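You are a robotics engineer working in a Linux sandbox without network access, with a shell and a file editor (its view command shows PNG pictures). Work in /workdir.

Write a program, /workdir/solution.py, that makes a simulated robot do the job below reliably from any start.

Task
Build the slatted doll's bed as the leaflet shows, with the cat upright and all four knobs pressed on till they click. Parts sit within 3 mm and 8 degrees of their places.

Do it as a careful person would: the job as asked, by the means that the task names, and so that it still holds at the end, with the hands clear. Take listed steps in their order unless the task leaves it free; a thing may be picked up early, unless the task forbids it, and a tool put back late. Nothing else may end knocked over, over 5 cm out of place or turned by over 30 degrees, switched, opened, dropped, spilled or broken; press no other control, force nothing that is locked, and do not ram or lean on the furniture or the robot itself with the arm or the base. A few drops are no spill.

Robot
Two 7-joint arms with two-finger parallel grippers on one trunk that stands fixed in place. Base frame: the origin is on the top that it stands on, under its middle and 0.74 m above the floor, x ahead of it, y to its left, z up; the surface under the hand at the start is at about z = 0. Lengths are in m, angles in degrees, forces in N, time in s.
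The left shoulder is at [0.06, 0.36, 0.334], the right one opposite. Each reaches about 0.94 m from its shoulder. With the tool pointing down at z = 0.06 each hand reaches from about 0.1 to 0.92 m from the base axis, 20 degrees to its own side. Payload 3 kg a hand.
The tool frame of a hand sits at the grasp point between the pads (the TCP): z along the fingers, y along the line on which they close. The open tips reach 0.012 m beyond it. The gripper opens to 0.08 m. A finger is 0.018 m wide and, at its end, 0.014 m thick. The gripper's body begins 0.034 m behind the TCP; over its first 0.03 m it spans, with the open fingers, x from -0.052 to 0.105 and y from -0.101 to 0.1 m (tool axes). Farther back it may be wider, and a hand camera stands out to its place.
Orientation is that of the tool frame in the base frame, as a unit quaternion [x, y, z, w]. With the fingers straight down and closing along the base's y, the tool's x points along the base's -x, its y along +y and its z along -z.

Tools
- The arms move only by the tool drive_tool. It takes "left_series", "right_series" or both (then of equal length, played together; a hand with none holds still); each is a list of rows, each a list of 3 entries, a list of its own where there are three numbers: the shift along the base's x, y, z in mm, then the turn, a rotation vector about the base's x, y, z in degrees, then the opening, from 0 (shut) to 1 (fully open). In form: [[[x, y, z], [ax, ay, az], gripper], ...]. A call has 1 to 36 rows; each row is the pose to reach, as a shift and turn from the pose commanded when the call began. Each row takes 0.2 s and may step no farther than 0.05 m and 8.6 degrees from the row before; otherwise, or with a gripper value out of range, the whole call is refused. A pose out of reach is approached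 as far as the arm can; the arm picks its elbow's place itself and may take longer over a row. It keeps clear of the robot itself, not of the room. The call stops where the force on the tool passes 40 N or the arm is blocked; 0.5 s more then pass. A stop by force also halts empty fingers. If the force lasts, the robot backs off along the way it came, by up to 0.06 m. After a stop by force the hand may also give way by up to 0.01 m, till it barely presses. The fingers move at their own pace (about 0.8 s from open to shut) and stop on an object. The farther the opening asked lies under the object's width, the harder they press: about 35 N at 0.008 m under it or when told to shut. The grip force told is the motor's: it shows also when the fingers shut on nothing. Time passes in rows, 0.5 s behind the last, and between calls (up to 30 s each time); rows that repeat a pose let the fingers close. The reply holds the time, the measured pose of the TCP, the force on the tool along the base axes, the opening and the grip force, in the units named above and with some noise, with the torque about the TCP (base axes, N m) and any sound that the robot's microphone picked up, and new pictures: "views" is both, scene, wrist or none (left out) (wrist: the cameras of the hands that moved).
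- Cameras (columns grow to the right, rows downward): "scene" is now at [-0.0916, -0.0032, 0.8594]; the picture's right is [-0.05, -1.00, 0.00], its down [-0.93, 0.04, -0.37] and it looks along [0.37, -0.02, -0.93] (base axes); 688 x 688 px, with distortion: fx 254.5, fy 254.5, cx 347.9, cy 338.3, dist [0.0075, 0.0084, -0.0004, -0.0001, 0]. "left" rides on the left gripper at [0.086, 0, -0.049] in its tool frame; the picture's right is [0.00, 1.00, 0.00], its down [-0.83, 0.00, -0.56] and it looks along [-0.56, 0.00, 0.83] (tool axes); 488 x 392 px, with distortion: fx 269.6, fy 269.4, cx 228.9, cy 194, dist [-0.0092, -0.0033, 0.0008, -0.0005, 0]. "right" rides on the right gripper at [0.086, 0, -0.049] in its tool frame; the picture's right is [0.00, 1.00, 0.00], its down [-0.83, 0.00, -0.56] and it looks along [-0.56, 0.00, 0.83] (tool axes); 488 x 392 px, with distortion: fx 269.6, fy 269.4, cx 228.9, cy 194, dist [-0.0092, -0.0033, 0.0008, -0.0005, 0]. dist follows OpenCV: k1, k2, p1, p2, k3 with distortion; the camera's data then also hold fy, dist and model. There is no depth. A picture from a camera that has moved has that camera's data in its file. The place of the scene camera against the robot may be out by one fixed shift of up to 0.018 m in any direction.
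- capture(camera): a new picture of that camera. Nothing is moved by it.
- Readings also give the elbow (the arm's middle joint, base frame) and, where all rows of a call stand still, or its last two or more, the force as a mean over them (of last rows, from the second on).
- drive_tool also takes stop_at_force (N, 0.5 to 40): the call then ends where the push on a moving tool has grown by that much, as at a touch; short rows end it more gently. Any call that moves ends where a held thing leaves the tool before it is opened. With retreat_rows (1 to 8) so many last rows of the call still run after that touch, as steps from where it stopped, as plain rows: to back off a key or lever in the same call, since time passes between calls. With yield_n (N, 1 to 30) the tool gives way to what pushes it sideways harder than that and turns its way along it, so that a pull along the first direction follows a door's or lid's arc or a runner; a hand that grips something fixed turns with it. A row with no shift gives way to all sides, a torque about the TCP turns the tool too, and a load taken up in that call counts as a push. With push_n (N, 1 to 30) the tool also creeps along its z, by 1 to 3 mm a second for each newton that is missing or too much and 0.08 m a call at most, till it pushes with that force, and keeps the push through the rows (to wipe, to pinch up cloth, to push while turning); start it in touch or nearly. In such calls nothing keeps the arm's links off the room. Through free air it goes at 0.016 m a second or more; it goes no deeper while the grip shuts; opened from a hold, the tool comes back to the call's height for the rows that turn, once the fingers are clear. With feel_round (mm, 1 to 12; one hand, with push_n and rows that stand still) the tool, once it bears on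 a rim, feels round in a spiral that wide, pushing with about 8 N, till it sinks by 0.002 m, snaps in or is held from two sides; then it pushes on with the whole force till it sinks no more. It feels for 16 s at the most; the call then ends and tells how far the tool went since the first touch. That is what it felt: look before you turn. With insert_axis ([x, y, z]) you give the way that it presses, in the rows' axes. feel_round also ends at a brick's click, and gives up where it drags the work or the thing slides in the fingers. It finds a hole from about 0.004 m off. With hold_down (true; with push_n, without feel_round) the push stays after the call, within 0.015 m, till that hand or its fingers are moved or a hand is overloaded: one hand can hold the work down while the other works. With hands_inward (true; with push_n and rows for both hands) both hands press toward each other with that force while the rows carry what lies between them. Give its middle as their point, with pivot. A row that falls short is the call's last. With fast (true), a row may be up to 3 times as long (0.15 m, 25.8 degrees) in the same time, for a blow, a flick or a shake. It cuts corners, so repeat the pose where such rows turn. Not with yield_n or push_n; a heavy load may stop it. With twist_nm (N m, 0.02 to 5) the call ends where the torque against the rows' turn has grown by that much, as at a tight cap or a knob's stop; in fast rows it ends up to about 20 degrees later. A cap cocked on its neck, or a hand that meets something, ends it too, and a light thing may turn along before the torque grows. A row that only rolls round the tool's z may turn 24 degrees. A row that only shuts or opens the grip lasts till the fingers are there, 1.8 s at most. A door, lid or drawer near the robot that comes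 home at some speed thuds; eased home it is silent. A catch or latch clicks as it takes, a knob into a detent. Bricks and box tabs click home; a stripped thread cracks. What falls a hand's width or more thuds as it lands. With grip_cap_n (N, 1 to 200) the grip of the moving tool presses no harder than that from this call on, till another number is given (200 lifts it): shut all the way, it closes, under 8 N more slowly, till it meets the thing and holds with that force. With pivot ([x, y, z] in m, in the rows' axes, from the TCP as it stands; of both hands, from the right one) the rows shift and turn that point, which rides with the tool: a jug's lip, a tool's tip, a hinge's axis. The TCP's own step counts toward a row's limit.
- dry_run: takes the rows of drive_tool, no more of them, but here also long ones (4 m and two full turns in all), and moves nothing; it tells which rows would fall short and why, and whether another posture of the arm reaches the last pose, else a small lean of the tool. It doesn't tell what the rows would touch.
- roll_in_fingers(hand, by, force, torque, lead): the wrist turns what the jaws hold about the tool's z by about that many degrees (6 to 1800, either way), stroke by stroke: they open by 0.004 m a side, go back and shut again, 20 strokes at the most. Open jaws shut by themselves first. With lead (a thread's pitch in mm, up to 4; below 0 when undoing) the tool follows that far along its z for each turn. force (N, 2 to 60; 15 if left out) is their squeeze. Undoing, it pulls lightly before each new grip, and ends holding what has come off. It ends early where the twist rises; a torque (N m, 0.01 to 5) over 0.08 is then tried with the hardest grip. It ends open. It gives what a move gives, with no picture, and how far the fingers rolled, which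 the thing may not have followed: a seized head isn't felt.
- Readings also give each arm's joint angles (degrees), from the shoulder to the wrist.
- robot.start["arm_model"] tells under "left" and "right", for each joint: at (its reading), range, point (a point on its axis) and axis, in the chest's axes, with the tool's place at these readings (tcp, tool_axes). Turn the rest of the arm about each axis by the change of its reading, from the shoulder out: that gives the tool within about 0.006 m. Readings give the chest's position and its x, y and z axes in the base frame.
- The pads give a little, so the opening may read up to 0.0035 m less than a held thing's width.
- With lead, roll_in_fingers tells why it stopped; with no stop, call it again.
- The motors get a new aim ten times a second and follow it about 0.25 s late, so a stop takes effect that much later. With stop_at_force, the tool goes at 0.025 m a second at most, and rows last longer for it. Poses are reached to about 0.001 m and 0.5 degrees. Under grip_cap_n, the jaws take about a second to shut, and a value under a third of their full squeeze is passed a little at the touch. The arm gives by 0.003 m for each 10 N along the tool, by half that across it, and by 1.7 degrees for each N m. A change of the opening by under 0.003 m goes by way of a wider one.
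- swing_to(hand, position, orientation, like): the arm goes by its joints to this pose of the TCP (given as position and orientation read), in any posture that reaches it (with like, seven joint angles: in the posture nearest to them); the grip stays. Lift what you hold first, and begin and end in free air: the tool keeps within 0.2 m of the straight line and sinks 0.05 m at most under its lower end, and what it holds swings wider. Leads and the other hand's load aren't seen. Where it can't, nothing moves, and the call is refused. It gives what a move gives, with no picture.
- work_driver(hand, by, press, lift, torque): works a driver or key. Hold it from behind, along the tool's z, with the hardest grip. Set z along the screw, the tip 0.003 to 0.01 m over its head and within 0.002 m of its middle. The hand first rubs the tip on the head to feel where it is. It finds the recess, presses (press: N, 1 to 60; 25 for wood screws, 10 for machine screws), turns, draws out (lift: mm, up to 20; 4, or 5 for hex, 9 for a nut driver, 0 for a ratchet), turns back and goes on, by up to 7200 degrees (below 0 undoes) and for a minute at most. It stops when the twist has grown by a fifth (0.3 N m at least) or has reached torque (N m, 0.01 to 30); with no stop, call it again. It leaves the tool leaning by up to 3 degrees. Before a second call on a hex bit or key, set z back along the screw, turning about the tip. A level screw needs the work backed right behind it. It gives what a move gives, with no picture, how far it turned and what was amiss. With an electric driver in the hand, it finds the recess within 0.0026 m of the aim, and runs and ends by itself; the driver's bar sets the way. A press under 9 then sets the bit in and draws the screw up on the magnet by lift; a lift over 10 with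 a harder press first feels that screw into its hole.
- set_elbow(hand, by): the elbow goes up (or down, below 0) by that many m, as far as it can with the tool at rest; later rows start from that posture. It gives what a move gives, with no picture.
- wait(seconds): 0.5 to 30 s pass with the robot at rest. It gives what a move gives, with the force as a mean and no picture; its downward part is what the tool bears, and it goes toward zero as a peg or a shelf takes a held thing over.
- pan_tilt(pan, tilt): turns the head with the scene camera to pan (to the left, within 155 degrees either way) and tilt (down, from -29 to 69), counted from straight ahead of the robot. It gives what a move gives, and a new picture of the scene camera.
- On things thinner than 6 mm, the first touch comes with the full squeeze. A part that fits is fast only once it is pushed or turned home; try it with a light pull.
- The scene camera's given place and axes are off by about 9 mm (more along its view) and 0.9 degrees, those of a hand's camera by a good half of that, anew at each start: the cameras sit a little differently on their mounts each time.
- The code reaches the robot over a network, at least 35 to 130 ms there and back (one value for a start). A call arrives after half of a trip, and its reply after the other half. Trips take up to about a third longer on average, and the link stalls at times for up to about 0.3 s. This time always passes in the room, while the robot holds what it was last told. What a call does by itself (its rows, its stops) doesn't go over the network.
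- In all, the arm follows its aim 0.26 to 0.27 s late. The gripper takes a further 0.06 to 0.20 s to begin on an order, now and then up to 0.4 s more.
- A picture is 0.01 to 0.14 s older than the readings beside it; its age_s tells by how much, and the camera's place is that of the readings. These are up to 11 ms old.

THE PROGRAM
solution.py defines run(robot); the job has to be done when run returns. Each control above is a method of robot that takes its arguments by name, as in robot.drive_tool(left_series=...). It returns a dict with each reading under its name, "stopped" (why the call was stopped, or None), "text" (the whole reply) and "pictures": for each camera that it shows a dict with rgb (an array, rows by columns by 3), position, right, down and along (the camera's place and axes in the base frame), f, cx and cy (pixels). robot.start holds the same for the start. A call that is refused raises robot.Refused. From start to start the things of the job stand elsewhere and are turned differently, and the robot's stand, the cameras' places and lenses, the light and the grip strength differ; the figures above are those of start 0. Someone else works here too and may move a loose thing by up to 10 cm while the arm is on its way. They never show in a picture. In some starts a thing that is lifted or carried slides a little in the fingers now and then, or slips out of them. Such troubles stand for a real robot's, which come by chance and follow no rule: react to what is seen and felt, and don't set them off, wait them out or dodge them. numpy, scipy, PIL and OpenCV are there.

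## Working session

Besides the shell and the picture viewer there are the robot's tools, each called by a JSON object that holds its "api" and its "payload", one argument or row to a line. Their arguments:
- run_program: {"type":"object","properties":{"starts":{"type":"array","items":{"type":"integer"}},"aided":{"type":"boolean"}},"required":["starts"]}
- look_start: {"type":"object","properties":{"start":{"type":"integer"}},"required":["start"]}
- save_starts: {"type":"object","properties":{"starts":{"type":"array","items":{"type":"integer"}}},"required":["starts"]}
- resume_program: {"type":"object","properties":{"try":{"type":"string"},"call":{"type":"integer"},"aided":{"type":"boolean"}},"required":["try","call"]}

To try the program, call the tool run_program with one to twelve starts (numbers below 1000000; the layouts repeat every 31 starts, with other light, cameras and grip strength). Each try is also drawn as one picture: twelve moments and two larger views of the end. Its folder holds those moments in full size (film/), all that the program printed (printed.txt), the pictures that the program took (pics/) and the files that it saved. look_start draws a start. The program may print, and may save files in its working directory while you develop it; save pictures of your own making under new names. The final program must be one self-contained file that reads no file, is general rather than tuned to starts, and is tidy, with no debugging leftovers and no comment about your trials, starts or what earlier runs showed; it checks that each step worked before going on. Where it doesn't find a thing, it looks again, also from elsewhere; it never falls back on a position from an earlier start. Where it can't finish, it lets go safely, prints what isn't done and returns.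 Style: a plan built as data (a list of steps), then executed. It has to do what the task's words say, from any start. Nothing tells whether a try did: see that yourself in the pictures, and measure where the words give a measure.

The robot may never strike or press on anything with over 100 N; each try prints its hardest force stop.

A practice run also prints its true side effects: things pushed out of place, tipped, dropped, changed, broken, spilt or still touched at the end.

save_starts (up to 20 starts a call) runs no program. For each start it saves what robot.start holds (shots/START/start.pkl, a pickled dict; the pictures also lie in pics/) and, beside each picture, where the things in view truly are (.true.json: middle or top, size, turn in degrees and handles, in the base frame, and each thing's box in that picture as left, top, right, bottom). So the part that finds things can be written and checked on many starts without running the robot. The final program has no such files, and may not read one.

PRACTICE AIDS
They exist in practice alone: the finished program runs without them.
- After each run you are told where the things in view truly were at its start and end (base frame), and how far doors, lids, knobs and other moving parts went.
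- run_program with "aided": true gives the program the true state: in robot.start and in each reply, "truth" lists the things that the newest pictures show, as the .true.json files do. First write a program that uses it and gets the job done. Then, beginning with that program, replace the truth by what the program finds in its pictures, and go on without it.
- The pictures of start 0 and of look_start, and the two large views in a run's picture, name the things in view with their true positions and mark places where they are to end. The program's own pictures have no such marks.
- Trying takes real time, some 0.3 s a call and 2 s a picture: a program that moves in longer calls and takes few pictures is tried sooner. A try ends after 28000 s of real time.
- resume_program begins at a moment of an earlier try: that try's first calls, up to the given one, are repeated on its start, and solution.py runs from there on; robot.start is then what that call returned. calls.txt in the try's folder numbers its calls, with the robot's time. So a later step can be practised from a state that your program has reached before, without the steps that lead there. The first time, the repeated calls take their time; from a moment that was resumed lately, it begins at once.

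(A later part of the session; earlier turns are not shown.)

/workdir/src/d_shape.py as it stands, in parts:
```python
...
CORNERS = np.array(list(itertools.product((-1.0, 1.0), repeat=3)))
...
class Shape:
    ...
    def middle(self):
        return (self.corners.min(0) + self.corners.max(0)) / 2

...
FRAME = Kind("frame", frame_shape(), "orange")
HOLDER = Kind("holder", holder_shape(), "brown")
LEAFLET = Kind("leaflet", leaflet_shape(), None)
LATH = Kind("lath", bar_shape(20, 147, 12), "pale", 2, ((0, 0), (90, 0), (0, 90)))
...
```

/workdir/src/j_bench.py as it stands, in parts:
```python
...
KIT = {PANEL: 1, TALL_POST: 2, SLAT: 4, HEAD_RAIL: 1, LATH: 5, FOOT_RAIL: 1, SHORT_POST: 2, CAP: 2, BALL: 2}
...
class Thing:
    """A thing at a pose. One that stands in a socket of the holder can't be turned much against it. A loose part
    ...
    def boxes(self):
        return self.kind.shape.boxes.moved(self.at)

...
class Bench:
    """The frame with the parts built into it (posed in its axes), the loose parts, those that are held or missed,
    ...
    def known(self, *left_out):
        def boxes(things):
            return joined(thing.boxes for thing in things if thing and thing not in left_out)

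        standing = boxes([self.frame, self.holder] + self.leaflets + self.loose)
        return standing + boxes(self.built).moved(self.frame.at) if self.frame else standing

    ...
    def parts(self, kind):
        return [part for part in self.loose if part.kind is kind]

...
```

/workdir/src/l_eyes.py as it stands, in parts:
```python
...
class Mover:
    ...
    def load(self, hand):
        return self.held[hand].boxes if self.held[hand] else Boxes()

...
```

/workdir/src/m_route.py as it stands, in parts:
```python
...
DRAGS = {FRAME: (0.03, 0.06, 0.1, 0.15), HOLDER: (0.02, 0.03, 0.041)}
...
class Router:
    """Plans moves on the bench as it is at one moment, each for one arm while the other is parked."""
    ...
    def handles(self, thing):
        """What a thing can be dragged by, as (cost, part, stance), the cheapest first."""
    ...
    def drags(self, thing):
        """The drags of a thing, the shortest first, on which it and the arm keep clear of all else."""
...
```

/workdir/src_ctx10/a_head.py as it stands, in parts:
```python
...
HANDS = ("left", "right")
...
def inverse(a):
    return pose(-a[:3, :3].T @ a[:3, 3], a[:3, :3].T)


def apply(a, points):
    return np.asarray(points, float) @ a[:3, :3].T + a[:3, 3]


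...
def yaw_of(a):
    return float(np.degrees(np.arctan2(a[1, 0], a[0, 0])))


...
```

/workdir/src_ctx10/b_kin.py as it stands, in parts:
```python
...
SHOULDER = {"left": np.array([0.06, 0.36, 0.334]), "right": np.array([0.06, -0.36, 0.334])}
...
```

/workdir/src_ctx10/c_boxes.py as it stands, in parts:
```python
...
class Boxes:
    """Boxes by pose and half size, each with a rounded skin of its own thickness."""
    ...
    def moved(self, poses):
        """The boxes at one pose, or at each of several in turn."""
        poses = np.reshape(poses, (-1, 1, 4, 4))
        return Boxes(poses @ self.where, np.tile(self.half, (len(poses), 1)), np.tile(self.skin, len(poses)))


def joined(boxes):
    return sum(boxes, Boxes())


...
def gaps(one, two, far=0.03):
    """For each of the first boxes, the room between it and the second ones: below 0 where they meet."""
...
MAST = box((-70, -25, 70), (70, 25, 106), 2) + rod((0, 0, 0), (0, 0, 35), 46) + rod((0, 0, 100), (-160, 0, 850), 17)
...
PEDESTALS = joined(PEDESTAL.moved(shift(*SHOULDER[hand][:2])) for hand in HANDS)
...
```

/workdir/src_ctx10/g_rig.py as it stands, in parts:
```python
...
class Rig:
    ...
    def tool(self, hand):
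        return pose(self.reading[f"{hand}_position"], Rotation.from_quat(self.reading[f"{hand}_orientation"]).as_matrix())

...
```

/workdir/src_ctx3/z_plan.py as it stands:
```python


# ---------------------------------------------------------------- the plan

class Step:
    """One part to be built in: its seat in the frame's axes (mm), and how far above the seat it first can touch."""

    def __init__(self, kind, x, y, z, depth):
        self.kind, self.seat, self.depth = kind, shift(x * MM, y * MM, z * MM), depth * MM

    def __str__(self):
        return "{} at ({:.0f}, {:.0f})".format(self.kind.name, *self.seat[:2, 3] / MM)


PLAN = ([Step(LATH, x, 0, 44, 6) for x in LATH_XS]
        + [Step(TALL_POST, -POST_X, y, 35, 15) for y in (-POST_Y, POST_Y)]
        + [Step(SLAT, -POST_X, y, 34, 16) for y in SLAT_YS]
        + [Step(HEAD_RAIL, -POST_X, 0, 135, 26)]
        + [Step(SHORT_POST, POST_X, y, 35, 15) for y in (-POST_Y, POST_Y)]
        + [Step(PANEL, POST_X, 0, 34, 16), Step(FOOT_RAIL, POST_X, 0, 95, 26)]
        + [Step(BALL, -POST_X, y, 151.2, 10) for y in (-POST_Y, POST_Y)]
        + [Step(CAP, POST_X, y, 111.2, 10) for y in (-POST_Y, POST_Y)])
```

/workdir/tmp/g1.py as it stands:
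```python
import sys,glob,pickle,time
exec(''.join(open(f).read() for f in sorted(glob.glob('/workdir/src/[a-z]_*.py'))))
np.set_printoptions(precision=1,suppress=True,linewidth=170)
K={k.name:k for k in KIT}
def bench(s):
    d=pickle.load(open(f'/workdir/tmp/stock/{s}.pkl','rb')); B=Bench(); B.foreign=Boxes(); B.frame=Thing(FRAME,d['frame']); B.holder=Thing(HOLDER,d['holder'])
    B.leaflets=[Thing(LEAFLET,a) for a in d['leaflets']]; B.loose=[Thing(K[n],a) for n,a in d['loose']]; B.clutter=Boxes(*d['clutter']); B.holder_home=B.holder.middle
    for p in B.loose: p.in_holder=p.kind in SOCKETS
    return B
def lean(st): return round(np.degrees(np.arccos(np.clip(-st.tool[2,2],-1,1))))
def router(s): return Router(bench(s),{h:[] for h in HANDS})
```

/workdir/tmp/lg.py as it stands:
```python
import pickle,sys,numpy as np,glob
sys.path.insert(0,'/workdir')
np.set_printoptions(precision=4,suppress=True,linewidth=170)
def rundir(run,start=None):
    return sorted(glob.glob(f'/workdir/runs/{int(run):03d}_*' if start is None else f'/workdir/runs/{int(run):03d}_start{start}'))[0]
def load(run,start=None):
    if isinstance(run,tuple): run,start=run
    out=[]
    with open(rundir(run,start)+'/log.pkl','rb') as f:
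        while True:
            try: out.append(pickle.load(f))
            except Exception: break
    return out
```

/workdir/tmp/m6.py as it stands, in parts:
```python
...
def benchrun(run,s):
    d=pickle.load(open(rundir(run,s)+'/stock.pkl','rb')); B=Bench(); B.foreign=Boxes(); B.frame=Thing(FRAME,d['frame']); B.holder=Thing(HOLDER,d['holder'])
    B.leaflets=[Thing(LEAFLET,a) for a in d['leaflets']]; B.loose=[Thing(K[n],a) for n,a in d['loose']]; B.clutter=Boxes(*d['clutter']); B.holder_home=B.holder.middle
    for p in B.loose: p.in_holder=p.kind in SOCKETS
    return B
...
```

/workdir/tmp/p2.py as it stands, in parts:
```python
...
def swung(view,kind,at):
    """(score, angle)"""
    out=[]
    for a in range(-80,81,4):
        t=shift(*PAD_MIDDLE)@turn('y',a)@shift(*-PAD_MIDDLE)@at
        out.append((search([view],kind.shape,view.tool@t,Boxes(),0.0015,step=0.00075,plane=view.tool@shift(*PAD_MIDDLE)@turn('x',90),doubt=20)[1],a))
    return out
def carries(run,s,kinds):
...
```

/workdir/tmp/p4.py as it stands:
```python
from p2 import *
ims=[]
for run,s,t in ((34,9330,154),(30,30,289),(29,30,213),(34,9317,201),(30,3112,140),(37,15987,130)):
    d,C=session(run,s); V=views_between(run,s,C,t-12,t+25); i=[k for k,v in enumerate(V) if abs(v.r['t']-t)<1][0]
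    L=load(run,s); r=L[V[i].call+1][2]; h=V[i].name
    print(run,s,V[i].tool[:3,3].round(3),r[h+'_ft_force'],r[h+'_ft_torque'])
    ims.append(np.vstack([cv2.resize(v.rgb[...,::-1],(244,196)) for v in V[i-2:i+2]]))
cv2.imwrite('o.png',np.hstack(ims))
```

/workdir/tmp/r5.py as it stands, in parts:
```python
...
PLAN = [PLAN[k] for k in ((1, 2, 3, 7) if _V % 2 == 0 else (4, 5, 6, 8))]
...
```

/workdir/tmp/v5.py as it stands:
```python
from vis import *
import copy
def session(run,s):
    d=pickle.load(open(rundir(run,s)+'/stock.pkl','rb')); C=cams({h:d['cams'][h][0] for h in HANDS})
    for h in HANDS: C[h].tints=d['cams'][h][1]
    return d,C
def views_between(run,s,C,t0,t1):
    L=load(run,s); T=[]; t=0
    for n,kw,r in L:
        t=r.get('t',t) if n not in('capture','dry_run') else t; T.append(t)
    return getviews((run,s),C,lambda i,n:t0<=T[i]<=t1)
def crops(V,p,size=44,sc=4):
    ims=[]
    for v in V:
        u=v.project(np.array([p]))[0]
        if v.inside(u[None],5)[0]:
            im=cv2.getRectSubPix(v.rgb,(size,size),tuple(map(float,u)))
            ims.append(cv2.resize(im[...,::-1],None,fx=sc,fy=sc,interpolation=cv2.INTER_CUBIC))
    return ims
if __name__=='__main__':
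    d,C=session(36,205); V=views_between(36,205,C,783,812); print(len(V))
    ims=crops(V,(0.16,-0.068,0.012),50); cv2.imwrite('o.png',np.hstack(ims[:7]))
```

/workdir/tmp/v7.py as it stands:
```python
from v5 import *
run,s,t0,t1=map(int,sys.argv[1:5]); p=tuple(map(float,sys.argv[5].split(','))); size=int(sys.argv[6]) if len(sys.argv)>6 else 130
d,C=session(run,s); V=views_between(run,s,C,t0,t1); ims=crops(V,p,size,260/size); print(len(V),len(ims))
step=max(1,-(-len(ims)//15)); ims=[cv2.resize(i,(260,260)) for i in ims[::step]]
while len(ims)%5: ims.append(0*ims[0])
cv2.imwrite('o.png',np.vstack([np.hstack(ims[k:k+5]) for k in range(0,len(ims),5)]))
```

View /workdir/tmp/o.png

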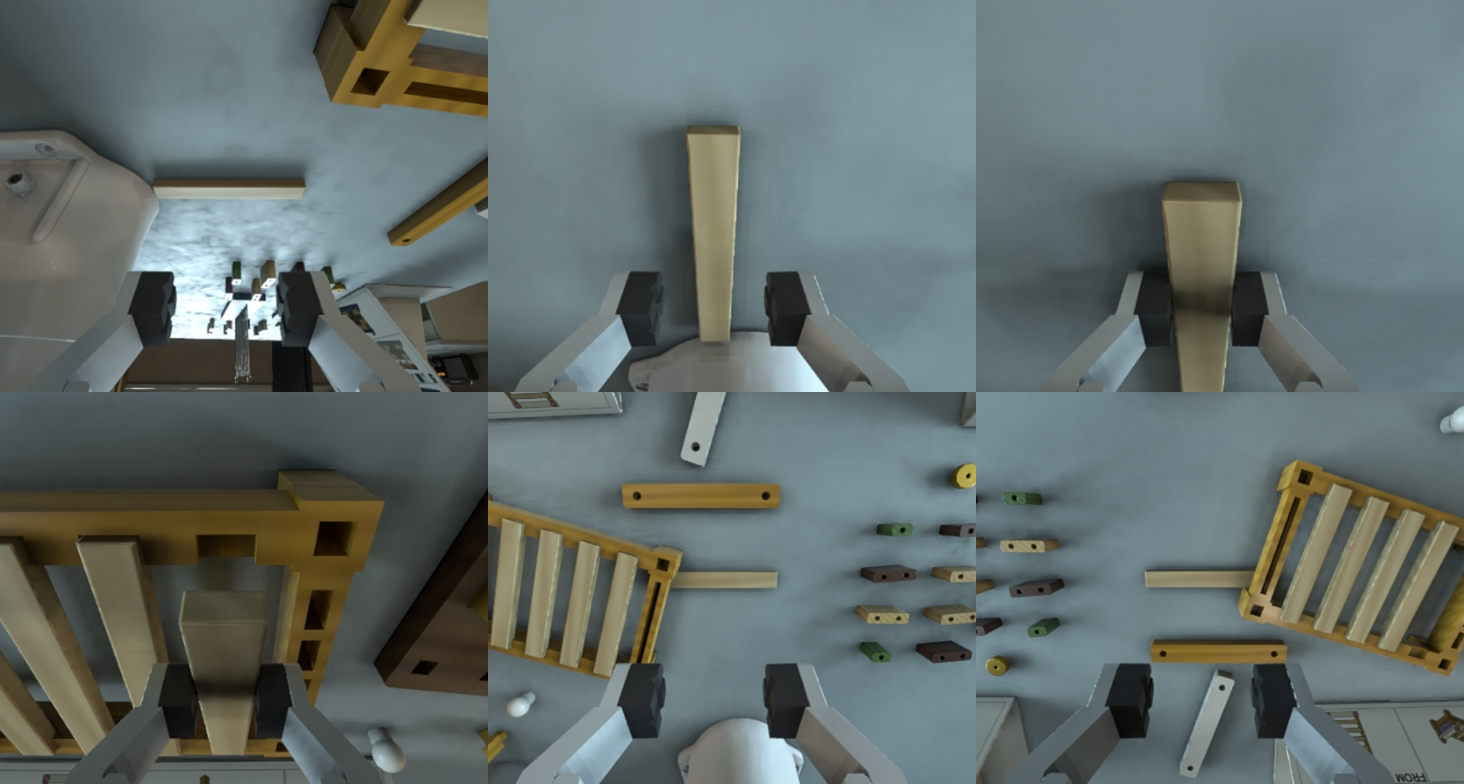

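```bash
cd /workdir/tmp; sed -i 's/t-12,t+25/t-45,t+35/' p4.py; cat >> p4.py <<'E'
from m6 import benchrun
for run,s in ((34,9330),(34,9317),(30,3112),(37,15987),(37,15855),(37,15656),(34,9318),(37,15754)):
    B=benchrun(run,s); print(s,[(p.middle.round(3).tolist(),round(yaw_of(p.at)),round(float(gaps(p.boxes,PEDESTALS,.05).min())*1e3,1)) for p in B.loose if gaps(p.boxes,PEDESTALS,.05).min()<.04])
E
python p4.py
```

```text
34 9330 [ 0.226 -0.352  0.016] [-1.2, 0.7, -2.8] [0.02, -0.1, -0.03]
30 30 [ 0.225 -0.351  0.017] [-2.3, -0.6, -3.5] [0.02, -0.21, 0.03]
29 30 [ 0.253 -0.341  0.016] [0.6, 0.4, -2.3] [0.06, -0.18, -0.04]
34 9317 [ 0.158 -0.22   0.016] [0.3, 0.4, 0.0] [0.06, -0.01, -0.01]
30 3112 [0.062 0.558 0.016] [-0.2, -0.7, -0.1] [-0.01, 0.0, 0.0]
37 15987 [ 0.045 -0.193  0.018] [0.1, -0.4, -1.8] [0.06, -0.01, 0.01]
9330 [([0.224, -0.351, 0.006], 109, 21.2), ([0.055, 0.238, 0.017], 0, 14.2)]
9317 [([0.15, -0.243, 0.006], 158, -9.0)]
3112 [([0.082, 0.522, 0.006], 27, 13.1), ([0.018, 0.207, 0.006], 154, -12.7)]
15987 [([0.235, -0.416, 0.006], 96, 35.6), ([0.044, -0.195, 0.006], 4, -3.6)]
15855 [([0.204, -0.316, 0.006], 100, 2.2)]
15656 [([0.144, -0.47, 0.008], 103, 14.6), ([0.13, -0.249, 0.006], 93, 2.8)]
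9318 [([0.199, -0.289, 0.006], 96, 3.4)]
15754 [([0.05, -0.214, 0.006], 173, -22.0)]
```

View /workdir/tmp/o.png

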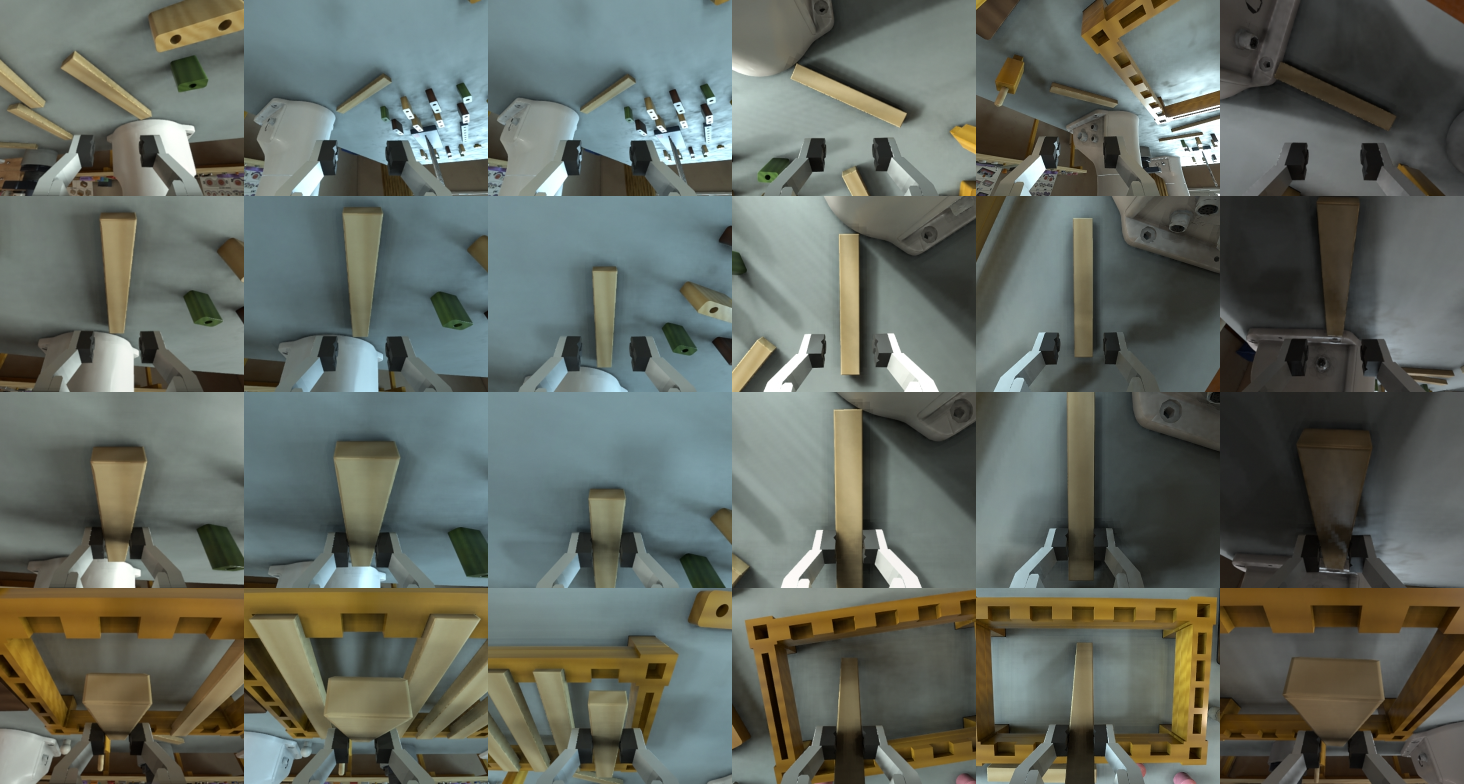

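```bash
cd /workdir/tmp; cat > p5.py <<'E'
from p2 import *
rows=[]
for p in sorted(glob.glob('/workdir/runs/0[23][0479]_start*')):
    run,s=int(p.split('/')[-1][:3]),int(p.split('start')[-1])
    if run<29 or not glob.glob(p+'/stock.pkl') or not glob.glob(p+'/log.pkl'): continue
    L=load(run,s)
    for k,a,vs in carries(run,s,tuple(KIT)):
        v=vs[0]; at=v.tool@a; g=gaps(k.shape.boxes.moved(at),PEDESTALS,.08).min()
        if g>0.06: continue
        P=apply(at,k.shape.corners); b=min(HANDS,key=lambda h:np.linalg.norm(P[:,:2]-SHOULDER[h][:2],axis=1).min()); rel=P[:,:2]-SHOULDER[b][:2]; c=rel[np.linalg.norm(rel,axis=1).argmin()]
        r=L[v.call+1][2]; h=v.name; sw=''
        if len(vs)>1 and k is LATH: o=swung(vs[1],k,a); sw='%.2f %d'%max(o)
        rows.append((g,f"{run} {s%31:2d} {k.name:6s} gap{g*1e3:4.0f} corner {c[0]*1e3:4.0f} {abs(c[1])*1e3:4.0f} r{np.linalg.norm(c)*1e3:4.0f} {'own' if b==h else 'far'} Fz {r[h+'_ft_force'][2]:4.1f} T {np.linalg.norm(r[h+'_ft_torque']):.2f} sw {sw}"))
for g,l in sorted(rows): print(l)
E
python p5.py
```

```text
37  6 lath   gap -21 corner  -10   72 r  73 far Fz -1.2 T 0.13 sw 0.20 28
29 21 lath   gap -17 corner  -28   78 r  83 far Fz -1.1 T 0.09 sw 0.29 48
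30 21 lath   gap -16 corner  -29   79 r  84 far Fz -0.6 T 0.06 sw 0.17 12
30 12 lath   gap -13 corner  -20   82 r  84 far Fz -1.2 T 0.22 sw 
29 12 lath   gap -10 corner  -22   85 r  88 own Fz -1.6 T 0.10 sw 0.29 -36
34 17 lath   gap  -9 corner   53   52 r  74 far Fz  0.0 T 0.06 sw 0.24 -40
37 22 lath   gap  -3 corner   -0   94 r  94 far Fz -1.8 T 0.06 sw 0.19 12
29 18 lath   gap   0 corner   64   52 r  82 far Fz -2.0 T 0.26 sw 0.30 8
37 14 lath   gap   1 corner   72   21 r  75 far Fz -1.8 T 0.11 sw 0.26 12
37  1 lath   gap   1 corner   -5   96 r  96 far Fz -0.8 T 0.13 sw 0.25 16
34 18 lath   gap   3 corner   67   53 r  85 far Fz -3.3 T 0.20 sw 0.33 12
37  4 lath   gap   7 corner   -8  102 r 103 far Fz -0.1 T 0.02 sw 0.36 -4
30 12 lath   gap  11 corner   46   90 r 101 own Fz -0.1 T 0.01 sw 0.46 -36
34 12 lath   gap  12 corner   46   92 r 103 own Fz -0.4 T 0.01 sw 0.30 4
34 27 lath   gap  13 corner   48   87 r  99 far Fz  0.1 T 0.02 sw 0.26 4
29 12 lath   gap  13 corner   47   92 r 103 own Fz  0.1 T 0.04 sw 0.48 0
37  1 head rail gap  14 corner   -5  117 r 117 own Fz -0.5 T 0.04 sw 
37  0 lath   gap  15 corner   69   70 r  99 far Fz -0.8 T 0.02 sw 0.32 0
30  0 lath   gap  15 corner   69   71 r  99 far Fz -1.0 T 0.03 sw 0.39 0
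29 27 lath   gap  16 corner   50   90 r 103 far Fz  0.0 T 0.02 sw 
30  9 lath   gap  16 corner   -8  111 r 112 far Fz -0.2 T 0.04 sw 0.29 0
29  9 lath   gap  17 corner   -7  112 r 112 far Fz -0.1 T 0.02 sw 0.31 0
29 30 lath   gap  18 corner   88    7 r  88 far Fz -2.3 T 0.19 sw 0.29 12
37  9 lath   gap  18 corner   -7  113 r 114 far Fz  0.0 T 0.03 sw 0.47 0
30 30 lath   gap  21 corner   91    5 r  91 far Fz -3.5 T 0.21 sw 0.20 16
34 30 lath   gap  22 corner   92    7 r  92 far Fz -2.8 T 0.11 sw 0.20 16
34 30 lath   gap  22 corner   92    6 r  93 far Fz -0.9 T 0.02 sw 0.12 80
30  5 lath   gap  24 corner   94    2 r  94 far Fz -1.6 T 0.21 sw 0.44 -8
34  5 lath   gap  28 corner   98    2 r  98 far Fz -1.4 T 0.22 sw 0.36 -8
34 10 flat knob gap  33 corner   63  104 r 122 far Fz -0.8 T 0.00 sw 
37 20 lath   gap  35 corner  103   44 r 112 far Fz -1.1 T 0.04 sw 0.48 0
37 22 lath   gap  35 corner  100   54 r 114 far Fz -0.1 T 0.04 sw 0.30 0
34 27 ball knob gap  41 corner  108   52 r 120 far Fz  0.2 T 0.02 sw 
29 27 ball knob gap  42 corner  108   53 r 120 own Fz  0.8 T 0.02 sw 
30  3 short post gap  43 corner   87   93 r 127 own Fz -0.5 T 0.02 sw 
29  8 short post gap  43 corner   66  118 r 135 own Fz  0.3 T 0.02 sw 
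37  3 short post gap  43 corner   87   92 r 127 own Fz -0.3 T 0.04 sw 
34  8 short post gap  43 corner   66  119 r 136 own Fz -0.6 T 0.03 sw 
34 18 short post gap  44 corner   66  120 r 137 own Fz -0.1 T 0.05 sw 
30 24 lath   gap  44 corner  113   42 r 120 far Fz  0.6 T 0.02 sw 0.37 0
29 18 lath   gap  45 corner  115    0 r 115 far Fz  0.4 T 0.06 sw 0.41 0
29  7 lath   gap  45 corner   90   93 r 130 far Fz -0.7 T 0.03 sw 0.47 0
34 18 lath   gap  45 corner  116    0 r 116 far Fz -0.7 T 0.02 sw 0.39 0
29 18 short post gap  46 corner   68  121 r 139 own Fz -0.2 T 0.03 sw 
34  7 lath   gap  46 corner   92   93 r 131 far Fz -0.4 T 0.01 sw 0.42 0
30 15 short post gap  47 corner  110   62 r 126 far Fz -0.5 T 0.04 sw 
37 16 lath   gap  49 corner  119   10 r 119 far Fz -0.1 T 0.02 sw 0.34 0
37 13 lath   gap  51 corner  121   28 r 124 far Fz -0.4 T 0.02 sw 0.40 0
30 21 short post gap  51 corner  123    4 r 123 far Fz  0.2 T 0.03 sw 
29 21 short post gap  51 corner  123    3 r 123 far Fz -0.3 T 0.03 sw 
30 16 lath   gap  52 corner  122   10 r 122 far Fz -0.2 T 0.01 sw 0.26 0
34 17 short post gap  52 corner  122   12 r 123 far Fz -0.4 T 0.05 sw 
37 16 lath   gap  52 corner  122   33 r 126 far Fz -0.7 T 0.03 sw 
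30 16 lath   gap  53 corner  122   32 r 126 far Fz  0.2 T 0.04 sw 0.34 0
29  2 lath   gap  55 corner  105   89 r 138 far Fz -0.3 T 0.02 sw 0.44 0
37 16 lath   gap  55 corner   33  150 r 153 far Fz -0.1 T 0.02 sw 
30 16 lath   gap  56 corner   36  150 r 154 far Fz -0.4 T 0.03 sw 0.32 0
34  2 lath   gap  56 corner  107   89 r 139 far Fz  0.7 T 0.03 sw 0.44 0
37 14 lath   gap  58 corner  128   15 r 129 far Fz  0.5 T 0.03 sw 0.44 0
30  0 short post gap  59 corner  115   81 r 140 far Fz -0.2 T 0.01 sw 
37  0 short post gap  59 corner  114   83 r 141 far Fz -1.1 T 0.03 sw 
```

```bash
cd /workdir; for s in 15788 15888 15721 15656; do echo == $s; grep -v '^$' runs/037_start$s/log.txt | awk '/LETGO/{n++} {a[NR]=$0; if(/LETGO/) l=NR} END{for(i=l;i<=NR&&i<l+16;i++) print a[i]}' | cut -c1-230; done; grep -n "^FRAME\b\|^FRAME =\|def frame_boxes" -B1 -A16 src/d_shape.py | head -60
```

```text
== 15788
lath [0. 0.] l 188 c3.3 seen 0.76 p0.86 s1.0 [-0.1 -0.4] seen 0.66 p0.93 s1.0 [1.6 0.3] w-0.9  LETGO
 ! Dropped('left') 229.2 [0.31  0.009 0.092]
  seated? lath | 0.05 [-0.3  0.2 -0.1] 4.6
  seated? lath | 0.04 [ 0.5  0.3 -4.5] 4.6
  seated? lath | 0.09 [ 0.6  0.4 -4.8] 5.3
  seated? lath | 0.08 [ 0.2  0.3 -4.9] 5.2
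  seated? lath | 0.09 [ 0.6  0.2 -5. ] 5.2  fallen lath [0.64 0.77] (array([0.308, 0.013, 0.005]), array([ 0.02, -0.01,  1.  ]))
lath [0. 0.] l 249 c7.0 seen 0.53 p0.31 s1.0 [-0.4 -0.3] seen 0.72 p0.90 s0.8 [-1.1  0. ] w-0.7  | frame 0.95 [-0.  0.] 0.05 hand 0.77/0.74 > [-0.5 -0.1  0.1] 
 CHECK frame 0.98 | 0.92 [ 0.7 -0.4 -1.2] 1.8
lath [-40.   0.] r 286 c1.5 seen 0.73 p0.93 s1.0 [-0.1  0. ] seen 0.65 p0.92 s1.0 [-0.7 -0.5] w-0.9  | frame 0.95 [-0.5 -0.3] 0.09 hand 0.75/0.70 > [ 0.2  0.7 -0. ] 
 CHECK frame 0.96 | 0.69 [-0.3 -0.4 -1.1] 1.6 | 0.56 [-0.1  0.5 -0.7] 0.9
lath [40.  0.] l 324 c1.5 seen 0.79 p0.88 s1.0 [ 0.9 -0.3] seen 0.66 p0.89 s1.0 [-3.1  0.7] w-1.0  | frame 0.89 [ 0.  -0.6] 0.04 hand 0.79/0.78 > [-0.1 -0.2  4.9] feel 7 [0.8 1.5 0.1] 
 CHECK frame 0.96 | 0.80 [ 0.3 -1.   0.1] 0.4 | 0.90 [ 0.8  0.1 -1.3] 1.6 | 0.70 [ 0.3  0.2 -0.7] 1.0
lath [80.  0.] l 368 c3.7 seen 0.66 p0.92 s1.0 [-0.4  0.5] seen 0.65 p0.77 s1.0 [-1.2 -1. ] w-1.1  | frame 0.95 [-0.3  0.4] 0.03 hand 0.67/0.74 > [-0.1  0.1  3.9] feel 4 [0.4 1.2 3.3] 
 CHECK frame 0.95 | 0.80 [ 0.8  0.1 -0.3] 0.6 | 0.92 [ 0.9  0.5 -1.2] 1.3 | 0.68 [ 0.4  0.2 -1. ] 1.1 | 0.52 [ 0.1  0.5 -0.8] 0.8
 ! Misplaced('no hand can bring a lath to its seat') 404.3 [0.317 0.083 0.16 ]
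== 15888
panel [117.   0.] r 1026 c0.1 seen 0.51 p0.78 s0.8 [1.1 1.1] seen 0.78 p0.92 s0.8 [-1.9 -2.4] w-0.5  Fz 0.5 LETGO
 ! Dropped('right') 1047.4 [0.352 0.03  0.163]
  seated? panel | 0.08 [0.2 9.3 3.4] 3.5  fallen panel [0.53 0.  ] (array([0.275, 0.038, 0.003]), array([-1.,  0.,  0.]))
  ears -0.41
 ! Misplaced('no hand can bring a panel to its seat') 1066.6 [0.393 0.07  0.184]
 ! Misplaced('no hand can bring a panel to its seat') 1093.8 [0.313 0.081 0.184]
 ! Misplaced('no hand can bring a panel to its seat') 1116.4 [0.319 0.09  0.198]
 ! Misplaced('no hand can bring a panel to its seat') 1138.6 [0.32  0.082 0.191]
 ! Misplaced('no hand can bring a panel to its seat') 1161.0 [0.326 0.083 0.198]
 ! Misplaced('no hand can bring a panel to its seat') 1183.8 [0.307 0.066 0.162]
 ! Misplaced('no hand can bring a panel to its seat') 1206.3 [0.348 0.066 0.212]
 ! Misplaced('no hand can bring a panel to its seat') 1229.2 [0.305 0.071 0.163]
 ! Misplaced('no hand can bring a panel to its seat') 1252.8 [0.319 0.097 0.153]
 ! Misplaced('no hand can bring a panel to its seat') 1276.8 [0.326 0.062 0.182]
 ! Misplaced('no hand can bring a panel to its seat') 1300.2 [0.34  0.124 0.185]
 ! Misplaced('no hand can bring a panel to its seat') 1324.6 [0.315 0.116 0.165]
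== 15721
ball knob [-117.  -72.] l 1185 c0.7 seen 0.54 p0.65 s1.0 [ 0.4 -0. ] seen 0.65 p0.41 s1.0 [ 0.2 -0.4] w-2.1  LETGO
 ! Dropped('left') 1210.5 [ 0.378 -0.06   0.2  ]
  fallen ball knob [0.] 
  whole table
  fallen ball knob [0.13 0.22] (array([ 0.393, -0.113,  0.06 ]), array([-0.93,  0.01,  0.36]))
  fallen ball knob [0.] 
 ! Misplaced('a ball knob is nowhere to be seen') 1341.6 [0.341 0.34  0.139]
  fallen ball knob [0.19 0.27] (array([ 0.385, -0.112,  0.06 ]), array([-0.94,  0.01,  0.34]))
  whole table
  fallen ball knob [0.18 0.23] (array([ 0.385, -0.112,  0.06 ]), array([-0.96,  0.01,  0.29]))
  fallen ball knob [0.] 
 ! Misplaced('a ball knob is nowhere to be seen') 1474.9 [0.347 0.323 0.138]
  fallen ball knob [0.06 0.  ] (array([ 0.44 , -0.187,  0.016]), array([-0.71,  0.  , -0.71]))
  whole table
  fallen ball knob [0.11 0.23] (array([ 0.393, -0.112,  0.062]), array([-0.98,  0.01, -0.21]))
  fallen ball knob [0.] 
== 15656
panel [117.   0.] r 833 c0.9 seen 0.73 p0.79 s0.8 [-2.3  0.8] seen 0.72 p0.94 s0.8 [ 0.7 -2.1] w-0.5  Fz 0.0 LETGO
 ! Dropped('right') 863.7 [0.313 0.064 0.24 ]
  gone ball knob 0.05 [0.466 0.101 0.017]
  seated? panel | 0.04 [-0.1 -0.8 -0.7] 1.2  fallen panel [0.18 0.  ] (array([ 0.342, -0.108,  0.034]), array([0., 0., 1.]))
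  fallen ball knob [0.83 0.05] (array([0.435, 0.048, 0.017]), array([0., 0., 1.]))
  whole table
  fallen panel [0.22 0.31] (array([ 0.359, -0.085,  0.061]), array([-0.96, -0.04, -0.29]))
  seated? panel | 0.10 [-0.6 -1.1  1. ] 1.2  fallen panel [0.25 0.66] (array([ 0.359, -0.1  ,  0.057]), array([-1.  , -0.02,  0.01]))
  ears -0.83
183-ROUND = 24
184:FRAME = Kind("frame", frame_shape(), "orange")
185-HOLDER = Kind("holder", holder_shape(), "brown")
186-LEAFLET = Kind("leaflet", leaflet_shape(), None)
187-LATH = Kind("lath", bar_shape(20, 147, 12), "pale", 2, ((0, 0), (90, 0), (0, 90)))
188-SLAT = Kind("slat", bar_shape(8, 20, 108), "orange", 2, ((0, 0), (90, 0), (0, 90)))
189-PANEL = Kind("panel", bar_shape(6, 104, 68), "purple", 2, ((0, 0), (90, 0)))
190-TALL_POST = Kind("tall post", post_shape(100), "orange", 4, ((0, 0), (90, 0)))
191-SHORT_POST = Kind("short post", post_shape(60), "orange", 4, ((0, 0), (90, 0)))
192-HEAD_RAIL = Kind("head rail", rail_shape(10), "orange", 2, ((0, 0), (90, 0), (180, 0), (0, 90)))
193-FOOT_RAIL = Kind("foot rail", rail_shape(8), "white", 2, ((0, 0), (90, 0), (180, 0), (0, 90)))
194-BALL = Kind("ball knob", ball_shape(), "white", ROUND, [(tilt, 0) for tilt in (0, 80.4, 161, 135, 108, 180)])
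195-CAP = Kind("flat knob", cap_shape(), "pink", ROUND, ((0, 0), (90, 0), (180, 0)))
196-SOCKETS = {TALL_POST: [shift(x * MM, 0.062, 0.006) for x in (-78, -26)],
197-           SLAT: [shift(x * MM, 0, 0.006) for x in (-78, -26, 26, 78)],
198-           PANEL: [shift(0, -0.063, 0.006) @ turn("z", 90)]}
```

```bash
cd /workdir; grep -n "def frame_shape" -A24 src/d_shape.py; cd tmp; cat > m14.py <<'E'
from m9 import *
def benchat(run,s,t=None):
    fs=sorted(glob.glob(rundir(run,s)+'/bench*.pkl')); f=[f for f in fs if t is None or int(f[-8:-4])<=t][-1]
    d=pickle.load(open(f,'rb')); B=Bench(); B.frame=Thing(FRAME,d['frame']); B.holder=Thing(HOLDER,d['holder']); B.holder_home=d['home']
    B.leaflets=[Thing(LEAFLET,a) for a in d['leaflets']]; B.loose=[Thing(K[n],a,h) for n,a,h in d['loose']]; B.clutter=Boxes(*d['clutter']); B.foreign=Boxes(*d['foreign'])
    seats=[x for st in PLAN for x in st.seats]
    B.built=[Thing(K[n],[x for x in seats if np.allclose(x,a)][0]) for n,a in d['built']]
    return B,PLAN[d['step']]
def plan_view(B,path='o.png',sc=900):
    im=np.full((int(.9*sc),int(1.5*sc),3),255,'u1')
    def px(P): return np.stack([(0.75-P[:,1])*sc,(0.78-P[:,0])*sc],1).astype('i4')
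    for bx,col in ((B.foreign+B.clutter,(190,190,190)),(PEDESTALS+MAST,(120,120,120)),(B.known(*B.loose),(0,140,255)),(joined(p.boxes for p in B.loose),(200,0,0))):
        for w,h,sk in zip(bx.where,bx.half,bx.skin):
            if h.max()<.5: cv2.polylines(im,[cv2.convexHull(px(apply(w,CORNERS*(h+sk))))],True,col,1)
    cv2.imwrite(path,im)
if __name__=='__main__':
  DRAGS[FRAME]=(0.03,0.06,0.1,0.15,0.2,0.25)
  for s in (15788,15888):
    B,step=benchat(37,s); R=Router(B,{h:[] for h in HANDS}); p=B.parts(step.kind)[0]
    print(s,apply(inverse(B.frame.at),p.middle),yaw_of(inverse(B.frame.at)@p.at),'gap',gaps(p.boxes,B.frame.boxes).min(),[(round(h[0]),h[2].hand) for h in R.handles(B.frame)])
    print([(d.offset[:2].round(2).tolist()) for d in R.drags(B.frame)]); plan_view(B,f'o{s}.png',600)
  cv2.imwrite('o.png',np.vstack([cv2.imread(f'o{s}.png') for s in (15788,15888)]))
E
time python m14.py
```

```text
108:def frame_shape():
109-    """The bed frame on the table: x runs from the head to the foot."""
110-    shape, z = Shape(), FRAME_TOP
111-    for s, t in itertools.product((-1, 1), repeat=2):
112-        x, y = s * POST_X, t * POST_Y
113-        shape.room((x - 13, y - 13, 0), (x + 13, y + 13, z)).line(rectangle(x, y, z, 6.5, 6.5), UP, True)
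114-        shape.line([(x + 13 * s, y - 13 * t, z), (x + 13 * s, y + 13 * t, z), (x - 13 * s, y + 13 * t, z)], UP)
115-    for s in (-1, 1):
116-        shape.room((-104, s * POST_Y - 10, 24), (104, s * POST_Y + 10, z))
117-        shape.room((s * POST_X - 10, -59, 24), (s * POST_X + 10, 59, z))
118-        shape.line([(-104, s * 82, z), (104, s * 82, z)], UP)
119-        for x in (107, 127):
120-            shape.line([(s * x, -59, z), (s * x, 59, z)], UP)
121-        shape.line([(x + dx, s * y, z) for x in LATH_XS
122-                    for dx, y in ((-10.5, 62), (-10.5, 74), (10.5, 74), (10.5, 62))], UP)
123-    for y in SLAT_YS:
124-        shape.line(rectangle(-POST_X, y, z, 4.5, 10.5), UP, True)
125-    return shape.line(rectangle(POST_X, 0, z, 3.5, 52.5), UP, True)
126-
127-
128-def bar_shape(thick, long, high, bevel=1.0):
129-    return Shape().block((-thick / 2, -long / 2, 0), (thick / 2, long / 2, high), bevel)
130-
131-
132-def post_shape(shoulder):
15788 [ 0.043 -0.007  0.005] -133.8217207863804 gap 0.006424150536853342 [(1, 'right'), (1, 'right'), (1, 'right'), (1, 'left'), (1, 'left'), (2, 'left'), (2, 'right'), (2, 'left')]
[[-0.03, 0.0], [-0.03, -0.01], [-0.02, -0.02], [-0.02, -0.03], [-0.01, -0.03], [0.01, -0.03], [0.02, -0.03], [0.02, -0.02], [-0.03, -0.05], [-0.01, -0.06], [0.01, -0.06], [0.03, -0.05], [0.05, -0.04], [0.02, -0.1], [0.05, -0.09], [0.03, -0.15]]
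15888 [0.042 0.007 0.003] -178.27805861840477 gap 0.01802541802776416 [(1, 'right'), (1, 'left'), (2, 'right'), (2, 'left'), (2, 'right'), (2, 'left')]
[[-0.01, 0.03], [-0.01, 0.03], [-0.02, -0.02], [-0.02, -0.03], [-0.01, -0.03], [0.01, -0.03], [-0.01, -0.06], [0.01, -0.06]]
real	0m8.144s
user	0m6.868s
sys	0m0.988s
```

View /workdir/tmp/o.png

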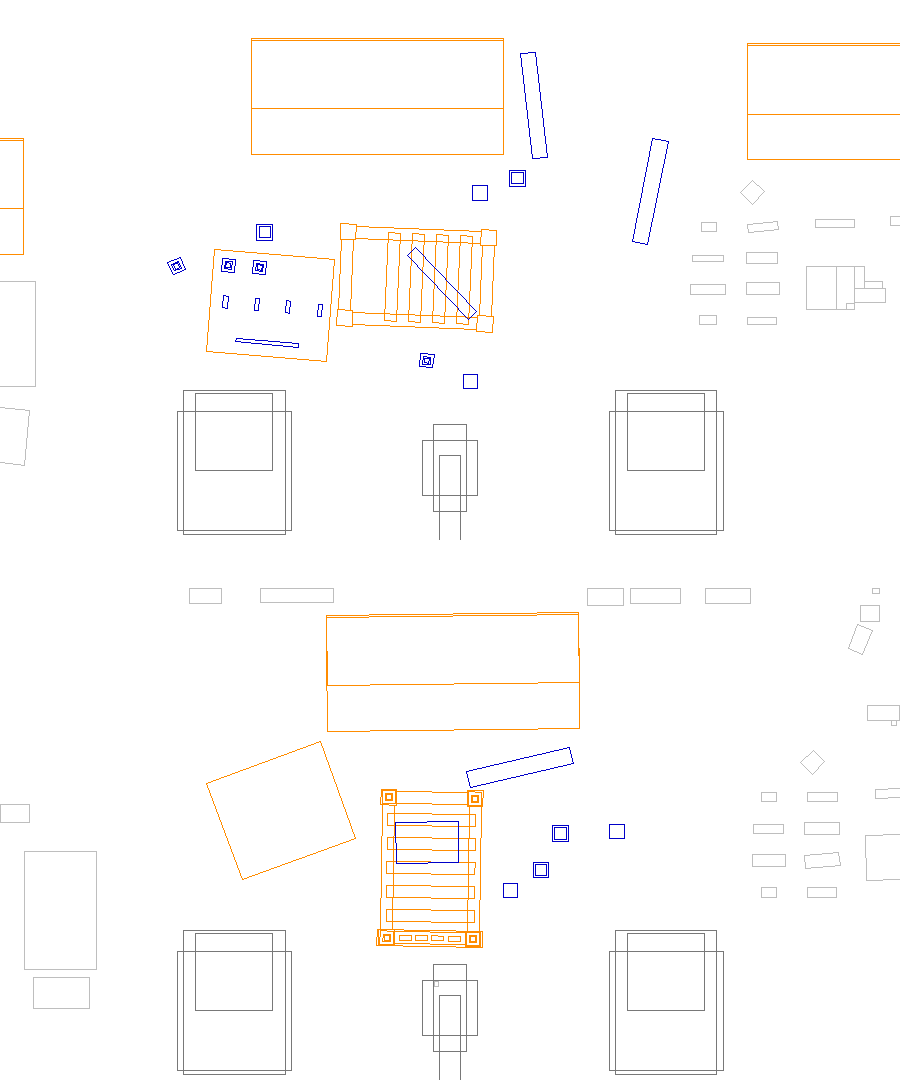

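```bash
cd /workdir; for f in runs/0[23]*/log.txt; do grep -v '^$' $f | awk -v f=$f '/Dropped/{ if (prev !~ /LETGO/) print f": "substr(prev,1,60)" ... "substr(prev,length(prev)-40)" || "$0; } {prev=$0}'; done | cut -c6-230; ls runs/0[23]*/log.txt | wc -l
```

```text
028_start1/log.txt: lath [-40.   0.] l 86 c5.0 seen 0.72 p0.93 s1.0 [0.  0.2] se ... ] seen 0.61 p0.86 s0.8 [-0.9  0.6] w-0.2  ||  ! Dropped('left') 121.8 [ 0.283 -0.009  0.092]
028_start1/log.txt: lath [-40.   0.] l 215 c1.6 seen 0.65 p0.88 s1.0 [-4.   0.3] ... ead seen 0.69 p0.89 s1.0 [3.7 0.5] w-0.7  ||  ! Dropped('left') 253.8 [ 0.357 -0.066  0.14 ]
028_start3/log.txt: lath [40.  0.] r 90 c3.1 seen 0.71 p0.92 s1.0 [-0.4  0.4] se ... ] seen 0.85 p0.91 s1.0 [-0.  -0.1] w-0.8  ||  ! Dropped('right') 134.4 [0.29  0.131 0.092]
028_start5/log.txt: lath [-40.   0.] l 78 c4.0 seen 0.82 p0.75 s0.8 [-0.3  0.2]  ... .2] seen 0.66 p0.91 s1.0 [0.1 0.1] w-0.6  ||  ! Dropped('left') 114.7 [ 0.261 -0.07   0.094]
028_start6/log.txt: lath [40.  0.] l 127 c8.6 seen 0.63 p0.71 s0.8 [-0.1  0.5] l ... 7 p0.86 s0.8 [-0.7 -0.2] lead w-1.1  lead ||  ! Dropped('left') 166.1 [ 0.108 -0.178  0.292]
028_start6/log.txt: lath [80.  0.] l 250 c9.3 seen 0.51 p0.43 s1.0 [ 0.1 -0.3] l ... .79 p0.85 s1.0 [0.2 0.3] lead w-0.9  lead ||  ! Dropped('left') 278.0 [ 0.311 -0.255  0.135]
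029_start27/log.txt: lath [40.  0.] r 146 c4.7 seen 0.85 p0.95 s1.0 [ 0.4 -1.5] s ... ] seen 0.65 p0.94 s1.0 [-1.   0.4] w-1.3  ||  ! Dropped('right') 184.2 [0.199 0.219 0.429]
029_start3102/log.txt: lath [80.  0.] r 237 c12.6 seen 0.78 p0.91 s1.0 [-1.2  0.1]  ... ] seen 0.83 p0.91 s0.8 [-0.5  0. ] w-0.9  ||  ! Dropped('right') 260.1 [ 0.366 -0.146  0.131]
029_start3102/log.txt: foot rail [117.   0.] r 831 c2.0 seen 0.84 p0.80 s1.0 [-0.2  ... ] seen 0.97 p0.85 s1.0 [ 0.1 -0.1] w-1.0  ||  ! Dropped('right') 845.1 [ 0.537 -0.37   0.056]
029_start6219/log.txt: panel pluck r 1075 c6.2 seen 0.68 p0.85 s1.0 [-0.1  1.8] see ... ] seen 0.69 p0.85 s1.0 [ 0.2 -1.4] w-1.9  ||  ! Dropped('right') 1098.2 [ 0.426 -0.159  0.055]
030_start15/log.txt: lath [80.  0.] l 280 c13.3 seen 0.66 p0.90 s1.0 [-0.8 -0.2]  ... ] seen 0.73 p0.86 s0.8 [-0.6  0.3] w-1.1  ||  ! Dropped('left') 296.6 [ 0.264 -0.207  0.057]
030_start15/log.txt: foot rail [117.   0.] r 792 c2.7 seen 0.82 p0.78 s1.0 [-0.2  ... ] seen 0.94 p0.89 s1.0 [-0.6 -0.2] w-1.2  ||  ! Dropped('right') 810.6 [ 0.492 -0.208  0.177]
034_start9312/log.txt: short post [117.  72.] l 1191 c3.5 seen 0.61 p0.68 s1.0 [ 0. ... ] seen 0.63 p0.77 s1.0 [-0.3 -0.4] w-0.5  ||  ! Dropped('left') 1207.7 [0.332 0.937 0.115]
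034_start9326/log.txt: head rail [-117.    0.] r 537 c0.3 seen 0.86 p0.86 s1.0 [-0. ... ] seen 0.83 p0.91 s1.0 [ 0.2 -0.1] w-0.8  ||  ! Dropped('right') 557.6 [ 0.429 -0.224  0.054]
034_start9330/log.txt: slat [-117.  -40.] r 906 c0.5 seen 0.77 p0.80 s0.9 [-0.3 -2. ... een 0.81 p0.93 s0.9 [2. 2.] w-0.4  Fz 0.2 ||  ! Dropped('right') 926.1 [0.26  0.122 0.24 ]
037_start15624/log.txt: foot rail [117.   0.] r 1009 c0.5 seen 0.85 p0.81 s1.0 [-0.  ... ] seen 0.91 p0.89 s1.0 [-0.3  0.4] w-0.9  ||  ! Dropped('right') 1026.9 [ 0.368 -0.091  0.182]
037_start15721/log.txt: short post [117. -72.] l 695 c5.2 seen 0.58 p0.88 s1.0 [0.4  ... ] seen 0.63 p0.87 s1.0 [-0.4  0.1] w-0.8  ||  ! Dropped('left') 718.0 [0.458 0.076 0.115]
037_start15855/log.txt: lath [-40.   0.] l 89 c3.2 seen 0.65 p0.89 s1.0 [0.6 0.2] se ... ] seen 0.75 p0.94 s1.0 [-2.1  0.1] w-0.5  ||  ! Dropped('left') 121.5 [ 0.304 -0.265  0.054]
037_start15888/log.txt: short post rest r 861 c0.7 ... short post rest r 861 c0.7 ||  ! Dropped('right') 864.4 [0.171 0.166 0.136]
037_start15922/log.txt: lath [-80.   0.] l 312 c6.3 seen 0.76 p0.86 s1.0 [-0.3 -0.5] ... ] seen 0.81 p0.88 s1.0 [-0.6 -0. ] w-1.2  ||  ! Dropped('left') 325.0 [ 0.254 -0.221  0.057]
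037_start15987/log.txt: short post [117. -72.] l 901 c2.8 seen 0.63 p0.50 s1.0 [-0.2 ... ] seen 0.69 p0.83 s1.0 [ 0.  -0.4] w-0.5  ||  ! Dropped('left') 923.3 [ 0.104 -0.11   0.091]
88
```

```bash
cd /workdir/tmp; python v7.py 37 15721 1210 1345 0.389,-0.116,0.064 60
```

```text
28 15
```

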